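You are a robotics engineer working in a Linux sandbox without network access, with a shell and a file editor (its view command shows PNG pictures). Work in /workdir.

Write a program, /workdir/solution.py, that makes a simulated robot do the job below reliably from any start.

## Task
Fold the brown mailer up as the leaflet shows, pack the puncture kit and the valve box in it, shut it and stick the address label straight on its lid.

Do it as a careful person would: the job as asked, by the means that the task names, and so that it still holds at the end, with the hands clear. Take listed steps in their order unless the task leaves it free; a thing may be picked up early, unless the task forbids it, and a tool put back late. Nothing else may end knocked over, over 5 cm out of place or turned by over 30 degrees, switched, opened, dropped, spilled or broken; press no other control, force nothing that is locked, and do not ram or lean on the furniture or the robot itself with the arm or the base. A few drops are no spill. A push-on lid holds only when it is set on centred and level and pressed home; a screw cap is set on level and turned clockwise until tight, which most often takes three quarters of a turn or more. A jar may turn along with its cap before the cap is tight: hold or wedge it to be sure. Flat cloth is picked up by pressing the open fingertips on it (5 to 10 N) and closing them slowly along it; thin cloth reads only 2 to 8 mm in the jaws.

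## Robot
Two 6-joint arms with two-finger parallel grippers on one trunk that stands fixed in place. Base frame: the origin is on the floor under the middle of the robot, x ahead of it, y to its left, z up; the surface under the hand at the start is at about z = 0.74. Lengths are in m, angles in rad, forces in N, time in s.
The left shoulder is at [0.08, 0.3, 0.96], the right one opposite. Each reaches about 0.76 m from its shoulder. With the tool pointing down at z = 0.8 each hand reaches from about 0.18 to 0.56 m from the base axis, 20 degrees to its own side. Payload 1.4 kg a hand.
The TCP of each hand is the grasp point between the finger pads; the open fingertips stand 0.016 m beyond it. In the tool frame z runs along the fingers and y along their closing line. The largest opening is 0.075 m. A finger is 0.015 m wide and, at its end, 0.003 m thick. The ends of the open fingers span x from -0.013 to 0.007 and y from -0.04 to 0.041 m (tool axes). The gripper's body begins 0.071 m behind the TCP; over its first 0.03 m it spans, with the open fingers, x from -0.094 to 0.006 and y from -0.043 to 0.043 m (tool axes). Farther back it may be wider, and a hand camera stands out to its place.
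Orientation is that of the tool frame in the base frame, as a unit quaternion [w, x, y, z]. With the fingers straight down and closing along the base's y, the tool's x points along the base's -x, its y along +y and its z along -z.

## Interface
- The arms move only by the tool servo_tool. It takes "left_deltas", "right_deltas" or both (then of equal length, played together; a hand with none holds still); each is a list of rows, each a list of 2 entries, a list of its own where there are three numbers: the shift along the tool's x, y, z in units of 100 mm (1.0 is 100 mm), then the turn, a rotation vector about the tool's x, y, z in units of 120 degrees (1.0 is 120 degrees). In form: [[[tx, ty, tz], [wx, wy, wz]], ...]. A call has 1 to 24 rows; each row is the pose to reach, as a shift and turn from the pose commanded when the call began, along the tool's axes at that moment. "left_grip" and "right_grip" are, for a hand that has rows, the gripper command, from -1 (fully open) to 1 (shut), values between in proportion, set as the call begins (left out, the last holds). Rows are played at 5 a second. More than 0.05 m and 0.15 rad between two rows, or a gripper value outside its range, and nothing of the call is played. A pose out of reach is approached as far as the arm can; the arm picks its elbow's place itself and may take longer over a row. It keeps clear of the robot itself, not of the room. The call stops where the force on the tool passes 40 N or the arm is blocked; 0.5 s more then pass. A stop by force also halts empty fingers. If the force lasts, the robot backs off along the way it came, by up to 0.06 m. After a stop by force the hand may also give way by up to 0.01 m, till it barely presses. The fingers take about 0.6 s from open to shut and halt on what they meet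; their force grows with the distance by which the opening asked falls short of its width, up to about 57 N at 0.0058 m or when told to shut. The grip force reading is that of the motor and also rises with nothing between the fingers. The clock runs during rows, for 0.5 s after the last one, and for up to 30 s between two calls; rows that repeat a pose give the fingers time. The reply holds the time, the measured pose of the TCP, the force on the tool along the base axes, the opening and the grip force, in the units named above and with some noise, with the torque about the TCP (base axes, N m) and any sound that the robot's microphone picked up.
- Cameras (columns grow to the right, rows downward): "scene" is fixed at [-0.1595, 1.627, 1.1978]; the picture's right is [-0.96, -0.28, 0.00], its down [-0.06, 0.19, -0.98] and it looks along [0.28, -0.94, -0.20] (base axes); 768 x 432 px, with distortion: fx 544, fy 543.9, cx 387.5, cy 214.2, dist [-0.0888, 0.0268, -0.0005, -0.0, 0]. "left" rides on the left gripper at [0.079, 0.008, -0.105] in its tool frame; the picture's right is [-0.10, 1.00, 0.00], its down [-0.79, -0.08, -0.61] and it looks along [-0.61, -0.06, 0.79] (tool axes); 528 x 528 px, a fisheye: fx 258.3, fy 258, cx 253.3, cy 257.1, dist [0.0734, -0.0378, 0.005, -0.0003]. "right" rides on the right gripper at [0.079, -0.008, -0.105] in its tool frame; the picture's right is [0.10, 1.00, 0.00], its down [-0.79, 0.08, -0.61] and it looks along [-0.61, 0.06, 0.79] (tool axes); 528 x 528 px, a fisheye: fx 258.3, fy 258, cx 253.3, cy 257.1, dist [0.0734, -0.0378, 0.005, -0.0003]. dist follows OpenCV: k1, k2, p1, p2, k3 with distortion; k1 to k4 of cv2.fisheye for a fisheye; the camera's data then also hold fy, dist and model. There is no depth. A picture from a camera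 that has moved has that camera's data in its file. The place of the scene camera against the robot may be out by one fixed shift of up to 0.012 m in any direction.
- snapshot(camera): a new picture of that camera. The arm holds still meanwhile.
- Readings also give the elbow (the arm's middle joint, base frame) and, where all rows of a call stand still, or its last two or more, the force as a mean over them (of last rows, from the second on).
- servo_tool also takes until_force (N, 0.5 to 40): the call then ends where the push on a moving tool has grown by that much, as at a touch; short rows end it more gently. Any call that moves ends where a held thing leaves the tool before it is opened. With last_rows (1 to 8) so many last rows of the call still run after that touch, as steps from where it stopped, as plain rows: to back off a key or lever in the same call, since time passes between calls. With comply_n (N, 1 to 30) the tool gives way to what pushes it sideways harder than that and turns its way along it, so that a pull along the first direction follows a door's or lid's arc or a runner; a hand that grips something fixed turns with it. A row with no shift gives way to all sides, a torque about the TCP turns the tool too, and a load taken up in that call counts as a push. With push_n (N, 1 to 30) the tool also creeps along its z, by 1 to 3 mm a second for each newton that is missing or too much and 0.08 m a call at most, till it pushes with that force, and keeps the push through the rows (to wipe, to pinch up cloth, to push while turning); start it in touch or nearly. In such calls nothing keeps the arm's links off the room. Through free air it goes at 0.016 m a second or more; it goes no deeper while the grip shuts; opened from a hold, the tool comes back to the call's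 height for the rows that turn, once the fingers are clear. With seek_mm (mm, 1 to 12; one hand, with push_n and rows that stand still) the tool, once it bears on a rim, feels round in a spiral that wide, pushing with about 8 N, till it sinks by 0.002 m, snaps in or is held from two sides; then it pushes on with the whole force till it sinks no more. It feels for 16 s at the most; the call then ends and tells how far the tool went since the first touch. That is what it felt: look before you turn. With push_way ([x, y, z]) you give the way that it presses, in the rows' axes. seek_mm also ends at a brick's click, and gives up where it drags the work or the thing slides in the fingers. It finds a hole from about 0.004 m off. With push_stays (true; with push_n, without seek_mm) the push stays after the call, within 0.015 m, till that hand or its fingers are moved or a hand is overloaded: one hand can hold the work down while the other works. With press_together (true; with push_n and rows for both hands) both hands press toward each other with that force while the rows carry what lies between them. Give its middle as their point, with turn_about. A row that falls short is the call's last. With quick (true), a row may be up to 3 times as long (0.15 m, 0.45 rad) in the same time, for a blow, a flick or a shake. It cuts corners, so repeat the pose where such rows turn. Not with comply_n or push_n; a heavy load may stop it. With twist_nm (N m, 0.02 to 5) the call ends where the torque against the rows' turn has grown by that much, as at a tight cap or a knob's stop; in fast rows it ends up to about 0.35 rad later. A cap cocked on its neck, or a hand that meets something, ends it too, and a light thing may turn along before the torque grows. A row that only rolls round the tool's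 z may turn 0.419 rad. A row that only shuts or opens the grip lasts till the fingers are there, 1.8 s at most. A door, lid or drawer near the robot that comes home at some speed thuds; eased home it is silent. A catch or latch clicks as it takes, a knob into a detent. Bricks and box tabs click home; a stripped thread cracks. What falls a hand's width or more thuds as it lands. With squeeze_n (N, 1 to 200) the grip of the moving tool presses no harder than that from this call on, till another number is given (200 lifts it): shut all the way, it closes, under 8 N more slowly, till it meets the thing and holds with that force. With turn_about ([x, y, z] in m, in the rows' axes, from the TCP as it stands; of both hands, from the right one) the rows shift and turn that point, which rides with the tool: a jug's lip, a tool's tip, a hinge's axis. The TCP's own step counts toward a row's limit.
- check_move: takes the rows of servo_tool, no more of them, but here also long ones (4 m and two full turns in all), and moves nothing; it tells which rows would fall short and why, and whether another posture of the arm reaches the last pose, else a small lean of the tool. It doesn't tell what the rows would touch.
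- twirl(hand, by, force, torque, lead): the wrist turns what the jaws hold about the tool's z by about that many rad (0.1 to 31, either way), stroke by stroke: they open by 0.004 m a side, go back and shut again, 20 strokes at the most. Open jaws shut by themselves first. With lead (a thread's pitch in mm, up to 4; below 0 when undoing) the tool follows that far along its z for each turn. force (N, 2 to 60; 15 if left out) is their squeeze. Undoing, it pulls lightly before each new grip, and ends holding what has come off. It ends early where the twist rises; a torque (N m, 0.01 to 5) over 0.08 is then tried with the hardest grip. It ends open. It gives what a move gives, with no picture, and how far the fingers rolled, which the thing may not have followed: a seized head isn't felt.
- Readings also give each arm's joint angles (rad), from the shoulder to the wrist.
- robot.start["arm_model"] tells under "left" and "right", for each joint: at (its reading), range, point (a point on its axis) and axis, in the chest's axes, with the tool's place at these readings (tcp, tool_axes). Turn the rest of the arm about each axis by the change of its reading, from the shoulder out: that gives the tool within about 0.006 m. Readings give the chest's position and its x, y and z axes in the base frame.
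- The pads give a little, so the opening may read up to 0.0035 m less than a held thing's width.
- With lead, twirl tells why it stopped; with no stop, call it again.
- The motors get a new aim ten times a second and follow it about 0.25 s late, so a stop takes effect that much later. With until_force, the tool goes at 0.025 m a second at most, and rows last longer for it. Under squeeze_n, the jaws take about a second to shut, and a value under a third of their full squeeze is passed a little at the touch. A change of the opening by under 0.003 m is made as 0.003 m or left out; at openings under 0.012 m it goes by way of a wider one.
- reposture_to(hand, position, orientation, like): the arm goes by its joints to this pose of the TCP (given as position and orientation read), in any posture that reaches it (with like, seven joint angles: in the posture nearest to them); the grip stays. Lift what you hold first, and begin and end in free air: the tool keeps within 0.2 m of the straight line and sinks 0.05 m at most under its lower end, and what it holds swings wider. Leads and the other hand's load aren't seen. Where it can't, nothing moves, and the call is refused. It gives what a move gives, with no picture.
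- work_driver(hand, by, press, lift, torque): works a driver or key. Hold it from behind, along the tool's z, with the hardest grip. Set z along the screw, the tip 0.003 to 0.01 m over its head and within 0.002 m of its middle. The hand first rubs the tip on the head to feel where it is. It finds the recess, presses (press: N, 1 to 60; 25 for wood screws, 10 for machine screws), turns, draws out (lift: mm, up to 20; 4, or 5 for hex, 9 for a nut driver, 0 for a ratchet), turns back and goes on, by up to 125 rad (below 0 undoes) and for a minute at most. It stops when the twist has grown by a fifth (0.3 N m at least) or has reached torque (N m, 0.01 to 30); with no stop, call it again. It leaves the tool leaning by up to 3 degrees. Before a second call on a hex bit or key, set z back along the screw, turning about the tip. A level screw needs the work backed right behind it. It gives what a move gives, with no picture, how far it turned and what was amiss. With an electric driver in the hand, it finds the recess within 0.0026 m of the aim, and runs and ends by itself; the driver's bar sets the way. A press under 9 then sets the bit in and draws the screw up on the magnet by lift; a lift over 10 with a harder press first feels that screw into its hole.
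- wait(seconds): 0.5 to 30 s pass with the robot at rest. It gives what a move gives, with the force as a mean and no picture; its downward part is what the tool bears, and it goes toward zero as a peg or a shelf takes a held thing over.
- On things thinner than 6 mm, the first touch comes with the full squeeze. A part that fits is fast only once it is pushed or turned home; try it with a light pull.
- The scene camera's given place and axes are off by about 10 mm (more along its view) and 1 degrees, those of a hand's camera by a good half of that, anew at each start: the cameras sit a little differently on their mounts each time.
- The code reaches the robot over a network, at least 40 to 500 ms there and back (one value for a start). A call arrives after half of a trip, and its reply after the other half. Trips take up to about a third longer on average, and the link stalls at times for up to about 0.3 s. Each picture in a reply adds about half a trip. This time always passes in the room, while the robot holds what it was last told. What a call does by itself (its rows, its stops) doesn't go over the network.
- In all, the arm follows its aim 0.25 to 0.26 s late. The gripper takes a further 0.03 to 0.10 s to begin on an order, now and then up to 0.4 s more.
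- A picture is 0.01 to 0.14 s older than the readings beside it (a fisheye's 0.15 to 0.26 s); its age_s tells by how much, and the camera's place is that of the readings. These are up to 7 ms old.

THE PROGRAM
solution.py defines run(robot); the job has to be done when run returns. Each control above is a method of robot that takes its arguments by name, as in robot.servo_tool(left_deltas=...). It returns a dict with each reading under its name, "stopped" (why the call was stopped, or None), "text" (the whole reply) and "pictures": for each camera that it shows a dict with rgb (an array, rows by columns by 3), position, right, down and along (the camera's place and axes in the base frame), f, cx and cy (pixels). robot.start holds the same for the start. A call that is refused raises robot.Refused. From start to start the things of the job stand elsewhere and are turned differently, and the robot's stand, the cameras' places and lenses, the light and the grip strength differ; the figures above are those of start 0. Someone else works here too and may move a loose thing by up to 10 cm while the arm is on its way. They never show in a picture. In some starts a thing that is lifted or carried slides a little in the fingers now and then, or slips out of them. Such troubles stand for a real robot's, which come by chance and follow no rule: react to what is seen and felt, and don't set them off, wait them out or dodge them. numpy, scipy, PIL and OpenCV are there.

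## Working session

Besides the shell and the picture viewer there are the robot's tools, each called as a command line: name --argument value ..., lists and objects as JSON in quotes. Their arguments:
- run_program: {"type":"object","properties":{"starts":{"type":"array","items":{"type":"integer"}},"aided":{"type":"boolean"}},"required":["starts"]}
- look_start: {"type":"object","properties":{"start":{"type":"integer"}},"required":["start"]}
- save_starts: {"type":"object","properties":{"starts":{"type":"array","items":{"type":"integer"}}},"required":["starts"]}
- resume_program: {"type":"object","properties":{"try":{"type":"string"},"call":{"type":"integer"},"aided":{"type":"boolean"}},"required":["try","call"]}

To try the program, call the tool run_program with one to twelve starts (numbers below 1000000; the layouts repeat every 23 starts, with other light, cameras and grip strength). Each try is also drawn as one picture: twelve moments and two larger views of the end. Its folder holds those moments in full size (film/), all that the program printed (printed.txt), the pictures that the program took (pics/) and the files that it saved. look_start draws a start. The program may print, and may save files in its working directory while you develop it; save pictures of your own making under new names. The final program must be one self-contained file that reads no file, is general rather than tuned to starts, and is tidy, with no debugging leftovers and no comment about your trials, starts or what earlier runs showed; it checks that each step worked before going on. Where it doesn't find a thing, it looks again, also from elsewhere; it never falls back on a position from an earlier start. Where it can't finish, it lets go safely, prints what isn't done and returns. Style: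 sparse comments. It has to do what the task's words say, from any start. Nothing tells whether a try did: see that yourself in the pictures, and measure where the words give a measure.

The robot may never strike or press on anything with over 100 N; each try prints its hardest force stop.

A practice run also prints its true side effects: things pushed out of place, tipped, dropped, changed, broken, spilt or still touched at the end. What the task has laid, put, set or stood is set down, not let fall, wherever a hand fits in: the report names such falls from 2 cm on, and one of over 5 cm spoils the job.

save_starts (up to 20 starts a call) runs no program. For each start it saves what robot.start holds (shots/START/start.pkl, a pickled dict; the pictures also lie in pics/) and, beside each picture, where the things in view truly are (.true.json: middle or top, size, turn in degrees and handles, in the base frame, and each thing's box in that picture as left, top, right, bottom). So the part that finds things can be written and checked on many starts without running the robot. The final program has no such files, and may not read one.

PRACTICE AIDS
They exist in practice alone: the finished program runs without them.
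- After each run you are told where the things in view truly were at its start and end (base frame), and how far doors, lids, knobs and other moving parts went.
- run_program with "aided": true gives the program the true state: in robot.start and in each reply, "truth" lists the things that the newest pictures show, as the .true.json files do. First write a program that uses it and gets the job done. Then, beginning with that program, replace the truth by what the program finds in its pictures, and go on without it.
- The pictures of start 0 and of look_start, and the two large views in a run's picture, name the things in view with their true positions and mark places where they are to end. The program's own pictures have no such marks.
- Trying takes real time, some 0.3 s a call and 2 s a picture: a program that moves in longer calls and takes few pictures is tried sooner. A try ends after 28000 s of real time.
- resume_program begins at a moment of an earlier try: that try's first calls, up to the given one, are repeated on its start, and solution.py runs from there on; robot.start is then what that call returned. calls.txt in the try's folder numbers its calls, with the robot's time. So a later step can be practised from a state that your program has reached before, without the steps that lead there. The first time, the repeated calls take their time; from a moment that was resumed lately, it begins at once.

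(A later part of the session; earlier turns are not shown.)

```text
truly, at the start (base frame, m): brown mailer middle [0.483, -0.093, 0.741], turned 126.0 degrees; puncture kit middle [0.377, 0.338, 0.748], turned -10.0 degrees; brown mailer inside top [0.479, -0.095, 0.743], turned 126.0 degrees; valve box middle [0.422, 0.185, 0.748], turned 121.0 degrees; address label middle [0.369, -0.426, 0.815], turned -92.0 degrees; brown mailer right lid wing middle [0.284, -0.124, 0.741], turned to 0.0 degrees (shut 90.0, open 0.0); brown mailer lid middle [0.34, -0.197, 0.741], turned to -0.0 degrees (shut 90.0, open 0.0); brown mailer tuck flap middle [0.272, -0.246, 0.741], turned to -0.0 degrees (shut 90.0, open 0.0); brown mailer right inner wall middle [0.381, 0.046, 0.741], turned to 0.0 degrees (shut 90.0, open 0.0); brown mailer right back ear middle [0.349, -0.058, 0.741], turned to 0.0 degrees (shut 90.0, open 0.0); brown mailer back wall middle [0.411, -0.146, 0.741], turned to -0.0 degrees (shut 90.0, open 0.0); brown mailer right wall top middle [0.399, 0.022, 0.741], turned to 0.0 degrees (shut 90.0, open 0.0); brown mailer left lid wing middle [0.393, -0.272, 0.741], turned to 0.0 degrees (shut 90.0, open 0.0); brown mailer right outer wall middle [0.417, -0.003, 0.741], turned to 0.0 degrees (shut 90.0, open 0.0); brown mailer left back ear middle [0.475, -0.231, 0.741], turned to 0.0 degrees (shut 90.0, open 0.0); brown mailer right front ear middle [0.49, 0.045, 0.741], turned to -0.0 degrees (shut 90.0, open 0.0)
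truly, at the end (base frame, m): brown mailer middle [0.371, 0.014, 0.741], turned -84.0 degrees; address label middle [0.377, -0.005, 0.796], turned -84.0 degrees; label feeder middle [0.395, -0.427, 0.777], turned -92.0 degrees; brown mailer left wall top middle [0.362, 0.094, 0.797], turned to 84.9 degrees (shut 90.0, open 0.0); brown mailer left outer wall middle [0.362, 0.097, 0.769], turned to 89.5 degrees (shut 90.0, open 0.0); brown mailer left inner wall middle [0.363, 0.09, 0.77], turned to 94.3 degrees (shut 90.0, open 0.0); brown mailer left lid wing middle [0.363, 0.084, 0.774], turned to 94.6 degrees (shut 90.0, open 0.0); brown mailer right wall top middle [0.379, -0.066, 0.797], turned to 83.8 degrees (shut 90.0, open 0.0); brown mailer right outer wall middle [0.379, -0.069, 0.769], turned to 89.5 degrees (shut 90.0, open 0.0); brown mailer right inner wall middle [0.378, -0.062, 0.77], turned to 95.4 degrees (shut 90.0, open 0.0); brown mailer lid middle [0.371, 0.014, 0.794], turned to 91.2 degrees (shut 90.0, open 0.0); brown mailer right lid wing middle [0.377, -0.055, 0.774], turned to 95.9 degrees (shut 90.0, open 0.0); brown mailer front wall middle [0.309, 0.008, 0.769], turned to 89.4 degrees (shut 90.0, open 0.0); brown mailer tuck flap middle [0.312, 0.008, 0.768], turned to 88.3 degrees (shut 90.0, open 0.0); brown mailer back wall middle [0.431, 0.02, 0.769], turned to 91.0 degrees (shut 90.0, open 0.0)
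truly, parts that move: brown mailer right lid wing turns from 90 (shut) to 0 (open) degrees: 0 at the start, -1.1 to 162.5 on the way, 95.9 at the end; brown mailer lid turns from 90 (shut) to 0 (open) degrees: -0 at the start, -3.2 to 91.5 on the way, 91.2 at the end; brown mailer tuck flap turns from 90 (shut) to 0 (open) degrees: -0 at the start, -7.2 to 133 on the way, 88.3 at the end; brown mailer right inner wall turns from 90 (shut) to 0 (open) degrees: 0 at the start, 0 to 110.4 on the way, 95.4 at the end; brown mailer right back ear turns from 90 (shut) to 0 (open) degrees: 0 at the start, -31.5 to 163.8 on the way, 89.5 at the end; brown mailer back wall turns from 90 (shut) to 0 (open) degrees: -0 at the start, -0 to 148.8 on the way, 91 at the end; brown mailer right wall top turns from 90 (shut) to 0 (open) degrees: 0 at the start, 0 to 97.9 on the way, 83.8 at the end; brown mailer left lid wing turns from 90 (shut) to 0 (open) degrees: 0 at the start, 0 to 159.8 on the way, 94.6 at the end
trying again: moved valve box

start 153: the program ran to its end; ended at 2662 s after 1005 calls; force stops 0; side effects: none; picture: runs/103_start153/film.png
truly, at the start (base frame, m): brown mailer middle [0.442, 0.047, 0.741], turned -153.0 degrees; puncture kit middle [0.387, 0.247, 0.748], turned -8.0 degrees; brown mailer inside top [0.443, 0.043, 0.743], turned -153.0 degrees; valve box middle [0.505, 0.301, 0.748], turned 96.0 degrees; address label middle [0.325, -0.212, 0.815], turned -91.0 degrees; label feeder middle [0.351, -0.212, 0.777], turned -91.0 degrees; brown mailer right back ear middle [0.386, -0.08, 0.741], turned to 0.0 degrees (shut 90.0, open 0.0); brown mailer right inner wall middle [0.288, -0.032, 0.741], turned to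 0.0 degrees (shut 90.0, open 0.0); brown mailer right wall top middle [0.315, -0.018, 0.741], turned to 0.0 degrees (shut 90.0, open 0.0); brown mailer right outer wall middle [0.343, -0.004, 0.741], turned to 0.0 degrees (shut 90.0, open 0.0); brown mailer right lid wing middle [0.44, -0.154, 0.741], turned to 0.0 degrees (shut 90.0, open 0.0); brown mailer back wall middle [0.482, -0.033, 0.741], turned to -0.0 degrees (shut 90.0, open 0.0); brown mailer right front ear middle [0.306, 0.076, 0.741], turned to -0.0 degrees (shut 90.0, open 0.0); brown mailer lid middle [0.522, -0.111, 0.741], turned to -0.0 degrees (shut 90.0, open 0.0); brown mailer front wall middle [0.401, 0.126, 0.741], turned to 0.0 degrees (shut 90.0, open 0.0); brown mailer tuck flap middle [0.56, -0.185, 0.741], turned to -0.0 degrees (shut 90.0, open 0.0)
truly, at the end (base frame, m): address label middle [0.387, 0.02, 0.797], turned -118.0 degrees; label feeder middle [0.351, -0.212, 0.777], turned -91.0 degrees; brown mailer left wall top middle [0.433, 0.103, 0.797], turned to 83.8 degrees (shut 90.0, open 0.0); brown mailer left outer wall middle [0.435, 0.106, 0.769], turned to 89.5 degrees (shut 90.0, open 0.0); brown mailer right wall top middle [0.356, -0.037, 0.796], turned to 92.5 degrees (shut 90.0, open 0.0); brown mailer front wall middle [0.34, 0.063, 0.769], turned to 89.4 degrees (shut 90.0, open 0.0); brown mailer left lid wing middle [0.427, 0.094, 0.775], turned to 97.6 degrees (shut 90.0, open 0.0); brown mailer tuck flap middle [0.343, 0.061, 0.77], turned to 89.1 degrees (shut 90.0, open 0.0); brown mailer left inner wall middle [0.431, 0.1, 0.77], turned to 95.4 degrees (shut 90.0, open 0.0); brown mailer right outer wall middle [0.355, -0.04, 0.769], turned to 89.5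 degrees (shut 90.0, open 0.0); brown mailer right inner wall middle [0.358, -0.034, 0.769], turned to 86.7 degrees (shut 90.0, open 0.0); brown mailer right lid wing middle [0.361, -0.028, 0.775], turned to 96.4 degrees (shut 90.0, open 0.0); brown mailer lid middle [0.395, 0.033, 0.795], turned to 90.4 degrees (shut 90.0, open 0.0); brown mailer right front ear middle [0.326, -0.021, 0.768], turned to 89.5 degrees (shut 90.0, open 0.0); brown mailer back wall middle [0.448, 0.004, 0.769], turned to 90.8 degrees (shut 90.0, open 0.0)
truly, parts that move: brown mailer right back ear turns from 90 (shut) to 0 (open) degrees: 0 at the start, -68.9 to 164.5 on the way, 89.5 at the end; brown mailer right inner wall turns from 90 (shut) to 0 (open) degrees: 0 at the start, -0.1 to 110 on the way, 86.7 at the end; brown mailer right wall top turns from 90 (shut) to 0 (open) degrees: 0 at the start, 0 to 99 on the way, 92.5 at the end; brown mailer right outer wall turns from 90 (shut) to 0 (open) degrees: 0 at the start, -0.2 to 90.6 on the way, 89.5 at the end; brown mailer right lid wing turns from 90 (shut) to 0 (open) degrees: 0 at the start, -2.7 to 162.1 on the way, 96.4 at the end; brown mailer back wall turns from 90 (shut) to 0 (open) degrees: -0 at the start, -0 to 159.3 on the way, 90.8 at the end; brown mailer right front ear turns from 90 (shut) to 0 (open) degrees: -0 at the start, -6 to 152.6 on the way, 89.5 at the end; brown mailer lid turns from 90 (shut) to 0 (open) degrees: -0 at the start, -2.7 to 91.5 on the way, 90.4 at the end
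trying again: missing valve box

start 154: the program ran to its end; ended at 2266 s after 960 calls; force stops 0; side effects: none; picture: runs/103_start154/film.png
truly, at the start (base frame, m): brown mailer middle [0.462, -0.029, 0.741], turned -147.0 degrees; puncture kit middle [0.288, 0.214, 0.748], turned -99.0 degrees; brown mailer inside top [0.464, -0.032, 0.743], turned -147.0 degrees; valve box middle [0.39, 0.232, 0.748], turned 23.0 degrees; address label middle [0.511, -0.396, 0.815], turned -62.0 degrees; brown mailer right inner wall middle [0.318, -0.123, 0.741], turned to 0.0 degrees (shut 90.0, open 0.0); brown mailer right back ear middle [0.421, -0.161, 0.741], turned to 0.0 degrees (shut 90.0, open 0.0); brown mailer right wall top middle [0.344, -0.107, 0.741], turned to 0.0 degrees (shut 90.0, open 0.0); brown mailer right outer wall middle [0.369, -0.09, 0.741], turned to 0.0 degrees (shut 90.0, open 0.0); brown mailer front wall middle [0.414, 0.045, 0.741], turned to 0.0 degrees (shut 90.0, open 0.0); brown mailer right lid wing middle [0.483, -0.228, 0.741], turned to 0.0 degrees (shut 90.0, open 0.0); brown mailer right front ear middle [0.324, -0.014, 0.741], turned to -0.0 degrees (shut 90.0, open 0.0); brown mailer back wall middle [0.511, -0.103, 0.741], turned to -0.0 degrees (shut 90.0, open 0.0); brown mailer left front ear middle [0.504, 0.103, 0.741], turned to -0.0 degrees (shut 90.0, open 0.0); brown mailer lid middle [0.559, -0.176, 0.741], turned to -0.0 degrees (shut 90.0, open 0.0); label feeder middle [0.534, -0.384, 0.777], turned -62.0 degrees
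truly, at the end (base frame, m): brown mailer middle [0.395, -0.174, 0.741], turned -23.0 degrees; brown mailer inside top [0.397, -0.17, 0.743], turned -23.0 degrees; address label middle [0.416, -0.181, 0.796], turned -23.0 degrees; brown mailer front wall middle [0.371, -0.231, 0.769], turned to 89.4 degrees (shut 90.0, open 0.0); brown mailer tuck flap middle [0.372, -0.228, 0.768], turned to 88.4 degrees (shut 90.0, open 0.0); brown mailer left wall top middle [0.321, -0.143, 0.797], turned to 85.4 degrees (shut 90.0, open 0.0); brown mailer lid middle [0.395, -0.173, 0.794], turned to 91.1 degrees (shut 90.0, open 0.0); brown mailer left lid wing middle [0.33, -0.147, 0.774], turned to 96.1 degrees (shut 90.0, open 0.0); brown mailer left inner wall middle [0.324, -0.144, 0.77], turned to 93.8 degrees (shut 90.0, open 0.0); brown mailer left outer wall middle [0.318, -0.142, 0.769], turned to 89.5 degrees (shut 90.0, open 0.0); brown mailer right wall top middle [0.469, -0.205, 0.797], turned to 84.4 degrees (shut 90.0, open 0.0); brown mailer right lid wing middle [0.461, -0.202, 0.774], turned to 91.9 degrees (shut 90.0, open 0.0); brown mailer right inner wall middle [0.465, -0.203, 0.77], turned to 94.8 degrees (shut 90.0, open 0.0); brown mailer left back ear middle [0.334, -0.112, 0.767], turned to 89.5 degrees (shut 90.0, open 0.0); brown mailer right outer wall middle [0.472, -0.206, 0.769], turned to 89.5 degrees (shut 90.0, open 0.0); label feeder middle [0.534, -0.384, 0.777], turned -62.0 degrees
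truly, parts that move: brown mailer right inner wall turns from 90 (shut) to 0 (open) degrees: 0 at the start, 0 to 109.7 on the way, 94.8 at the end; brown mailer right back ear turns from 90 (shut) to 0 (open) degrees: 0 at the start, -61.1 to 151.3 on the way, 89.5 at the end; brown mailer right wall top turns from 90 (shut) to 0 (open) degrees: 0 at the start, 0 to 99.2 on the way, 84.4 at the end; brown mailer right outer wall turns from 90 (shut) to 0 (open) degrees: 0 at the start, 0 to 90.5 on the way, 89.5 at the end; brown mailer front wall turns from 90 (shut) to 0 (open) degrees: 0 at the start, 0 to 137.4 on the way, 89.4 at the end; brown mailer right lid wing turns from 90 (shut) to 0 (open) degrees: 0 at the start, 0 to 155.3 on the way, 91.9 at the end; brown mailer right front ear turns from 90 (shut) to 0 (open) degrees: -0 at the start, -5.8 to 153.4 on the way, 89.5 at the end; brown mailer back wall turns from 90 (shut) to 0 (open) degrees: -0 at the start, -0 to 157 on the way, 91.1 at the end
trying again: missing valve box
trying again: snag the lid won't go down
trying again: snag the lid won't go down
trying again: snag the lid won't go down

start 158: the program ran to its end; ended at 2027 s after 846 calls; force stops 0; side effects: none; picture: runs/103_start158/film.png
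truly, at the start (base frame, m): brown mailer middle [0.548, 0.118, 0.741], turned 150.0 degrees; puncture kit middle [0.422, 0.439, 0.748], turned -80.0 degrees; brown mailer inside top [0.546, 0.115, 0.743], turned 150.0 degrees; valve box middle [0.656, 0.286, 0.748], turned 169.0 degrees; address label middle [0.414, -0.233, 0.815], turned -104.0 degrees; brown mailer right lid wing middle [0.379, 0.01, 0.741], turned to 0.0 degrees (shut 90.0, open 0.0); brown mailer tuck flap middle [0.418, -0.107, 0.741], turned to -0.0 degrees (shut 90.0, open 0.0); brown mailer right back ear middle [0.411, 0.096, 0.741], turned to 0.0 degrees (shut 90.0, open 0.0); brown mailer lid middle [0.46, -0.035, 0.741], turned to -0.0 degrees (shut 90.0, open 0.0); brown mailer right inner wall middle [0.399, 0.204, 0.741], turned to 0.0 degrees (shut 90.0, open 0.0); brown mailer right wall top middle [0.425, 0.189, 0.741], turned to 0.0 degrees (shut 90.0, open 0.0); brown mailer back wall middle [0.503, 0.041, 0.741], turned to -0.0 degrees (shut 90.0, open 0.0); brown mailer right outer wall middle [0.452, 0.174, 0.741], turned to 0.0 degrees (shut 90.0, open 0.0); label feeder middle [0.439, -0.24, 0.777], turned -104.0 degrees; brown mailer right front ear middle [0.499, 0.248, 0.741], turned to -0.0 degrees (shut 90.0, open 0.0); brown mailer left lid wing middle [0.539, -0.082, 0.741], turned to 0.0 degrees (shut 90.0, open 0.0)
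truly, at the end (base frame, m): brown mailer inside top [0.435, 0.041, 0.743], turned -120.0 degrees; address label middle [0.422, 0.03, 0.796], turned -121.0 degrees; label feeder middle [0.439, -0.24, 0.777], turned -104.0 degrees; brown mailer left wall top middle [0.472, 0.112, 0.797], turned to 89.4 degrees (shut 90.0, open 0.0); brown mailer front wall middle [0.378, 0.074, 0.769], turned to 89.4 degrees (shut 90.0, open 0.0); brown mailer tuck flap middle [0.381, 0.072, 0.768], turned to 88.0 degrees (shut 90.0, open 0.0); brown mailer left outer wall middle [0.474, 0.115, 0.769], turned to 89.5 degrees (shut 90.0, open 0.0); brown mailer left lid wing middle [0.467, 0.104, 0.774], turned to 95.2 degrees (shut 90.0, open 0.0); brown mailer left inner wall middle [0.47, 0.109, 0.77], turned to 89.8 degrees (shut 90.0, open 0.0); brown mailer right wall top middle [0.392, -0.027, 0.796], turned to 92.5 degrees (shut 90.0, open 0.0); brown mailer lid middle [0.432, 0.042, 0.794], turned to 91.5 degrees (shut 90.0, open 0.0); brown mailer right outer wall middle [0.39, -0.029, 0.769], turned to 89.5 degrees (shut 90.0, open 0.0); brown mailer right inner wall middle [0.394, -0.023, 0.769], turned to 86.7 degrees (shut 90.0, open 0.0); brown mailer right lid wing middle [0.396, -0.02, 0.774], turned to 89.1 degrees (shut 90.0, open 0.0); brown mailer right front ear middle [0.362, -0.009, 0.768], turned to 89.5 degrees (shut 90.0, open 0.0); brown mailer back wall middle [0.485, 0.012, 0.769], turned to 90.7 degrees (shut 90.0, open 0.0)
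truly, parts that move: brown mailer right lid wing turns from 90 (shut) to 0 (open) degrees: 0 at the start, 0 to 150 on the way, 89.1 at the end; brown mailer tuck flap turns from 90 (shut) to 0 (open) degrees: -0 at the start, -3.6 to 131.3 on the way, 88 at the end; brown mailer right back ear turns from 90 (shut) to 0 (open) degrees: 0 at the start, -33.8 to 152.9 on the way, 89.5 at the end; brown mailer lid turns from 90 (shut) to 0 (open) degrees: -0 at the start, -2.1 to 91.5 on the way, 91.5 at the end; brown mailer right inner wall turns from 90 (shut) to 0 (open) degrees: 0 at the start, -0.1 to 110.5 on the way, 86.7 at the end; brown mailer right wall top turns from 90 (shut) to 0 (open) degrees: 0 at the start, -0.3 to 96.8 on the way, 92.5 at the end; brown mailer back wall turns from 90 (shut) to 0 (open) degrees: -0 at the start, -0 to 149.4 on the way, 90.7 at the end; brown mailer right outer wall turns from 90 (shut) to 0 (open) degrees: 0 at the start, 0 to 90.5 on the way, 89.5 at the end
```

```bash
cd /workdir && cmp solution.py runs/103_start158/solution.py && echo same; python3 tmp/ends.py 103 && cp tmp/a.png tmp/ends103.png; python3 tmp/inside.py 103 && cp tmp/a.png tmp/inside103.png; cat tmp/inside.py; for s in 135 153 154; do echo $s; cat runs/103_start$s/printed.txt; grep -n -i "thud\|left the tool" runs/103_start$s/calls.txt | head -5 | cut -c1-200; done; sed -n 600,604p runs/103_start154/calls.txt | cut -c1-200; ls runs/103_start154/pics | wc -l
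```

```text
same
import sys,glob,os,cv2,numpy as np
num=lambda f:int(os.path.basename(f).split('_')[0])
ims=[]
for d in sorted(glob.glob(f'/workdir/runs/{int(sys.argv[1]):03d}_*')):
    fs=sorted([f for f in glob.glob(d+'/pics/*.png') if 'scene' not in f],key=num)
    out=np.zeros((250,250,3),np.uint8)
    for f in fs[::-1]:
        im=cv2.imread(f); h=cv2.cvtColor(im,cv2.COLOR_BGR2HSV).astype(int)
        def blob(m):
            n,l,s,c=cv2.connectedComponentsWithStats(cv2.morphologyEx(np.uint8(m),cv2.MORPH_CLOSE,np.ones((5,5))))
            if n<2: return 0,np.zeros(2)
            k=1+s[1:,4].argmax(); return s[k,4],c[k]
        a,p=blob(((h[...,0]<5)|(h[...,0]>172))&(h[...,1]>135)&(h[...,2]>60)); b,q=blob((h[...,0]>58)&(h[...,0]<88)&(h[...,1]>90)&(h[...,2]>40))
        if a>120 and b>120 and np.linalg.norm(p-q)<130:
            out=cv2.getRectSubPix(im,(250,250),tuple((p+q)/2))[::-1,::-1].copy(); break
    cv2.putText(out,d.split('start')[1]+f' {num(f)}/{num(fs[-1])}',(3,16),0,0.55,(0,255,255),2); ims.append(out)
while len(ims)%6: ims.append(ims[0]*0)
cv2.imwrite('/workdir/tmp/a.png',np.vstack([np.hstack(ims[i:i+6]) for i in range(0,len(ims),6)]))
135
trying again: missing valve box
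153
trying again: missing valve box
154
trying again: missing valve box
trying again: snag the lid won't go down
trying again: snag the lid won't go down
trying again: snag the lid won't go down
600 1375.9 s servo_tool
601 1377.1 s servo_tool
602 1378.3 s servo_tool
603 1379.3 s servo_tool
604 1387.8 s wait
330
```

View /workdir/tmp/ends103.png

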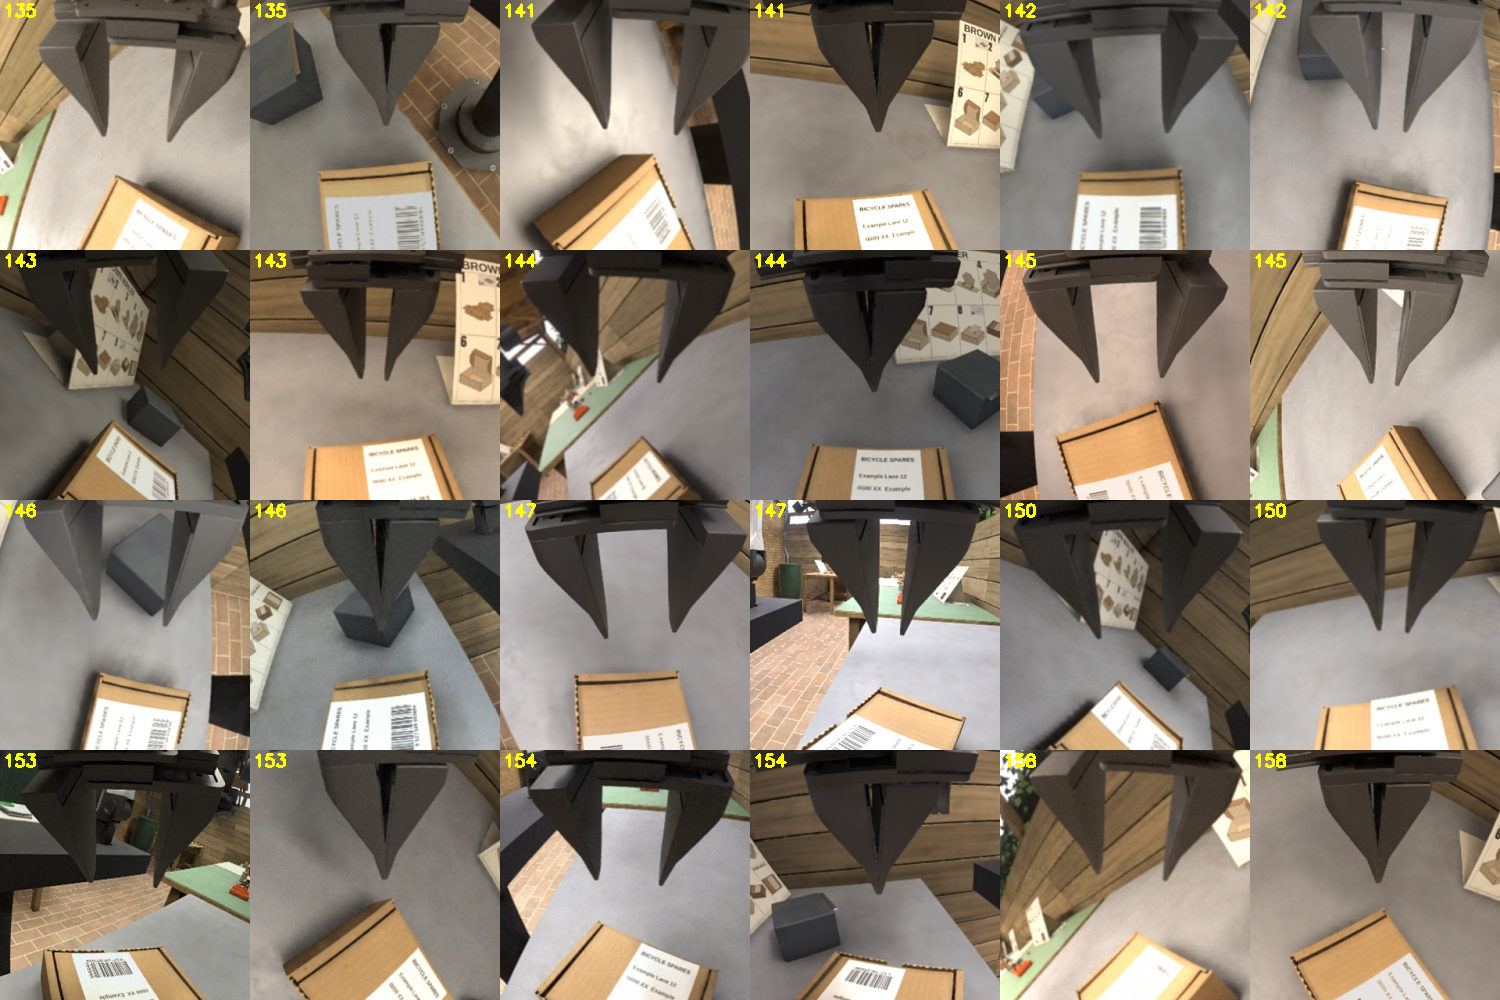

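View /workdir/tmp/inside103.png

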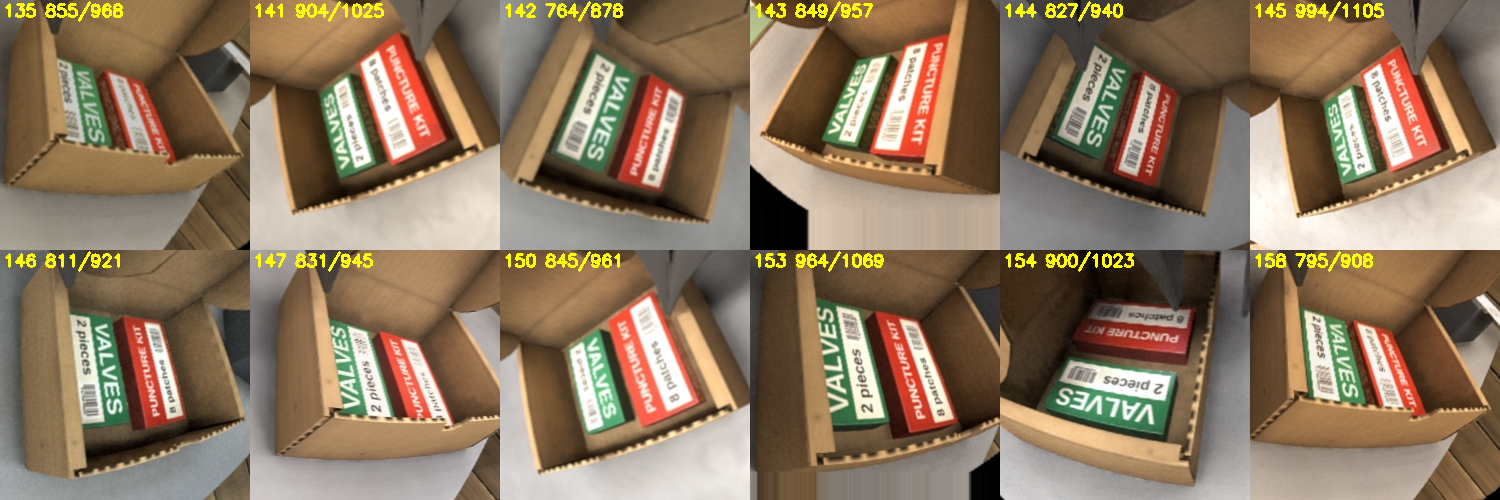

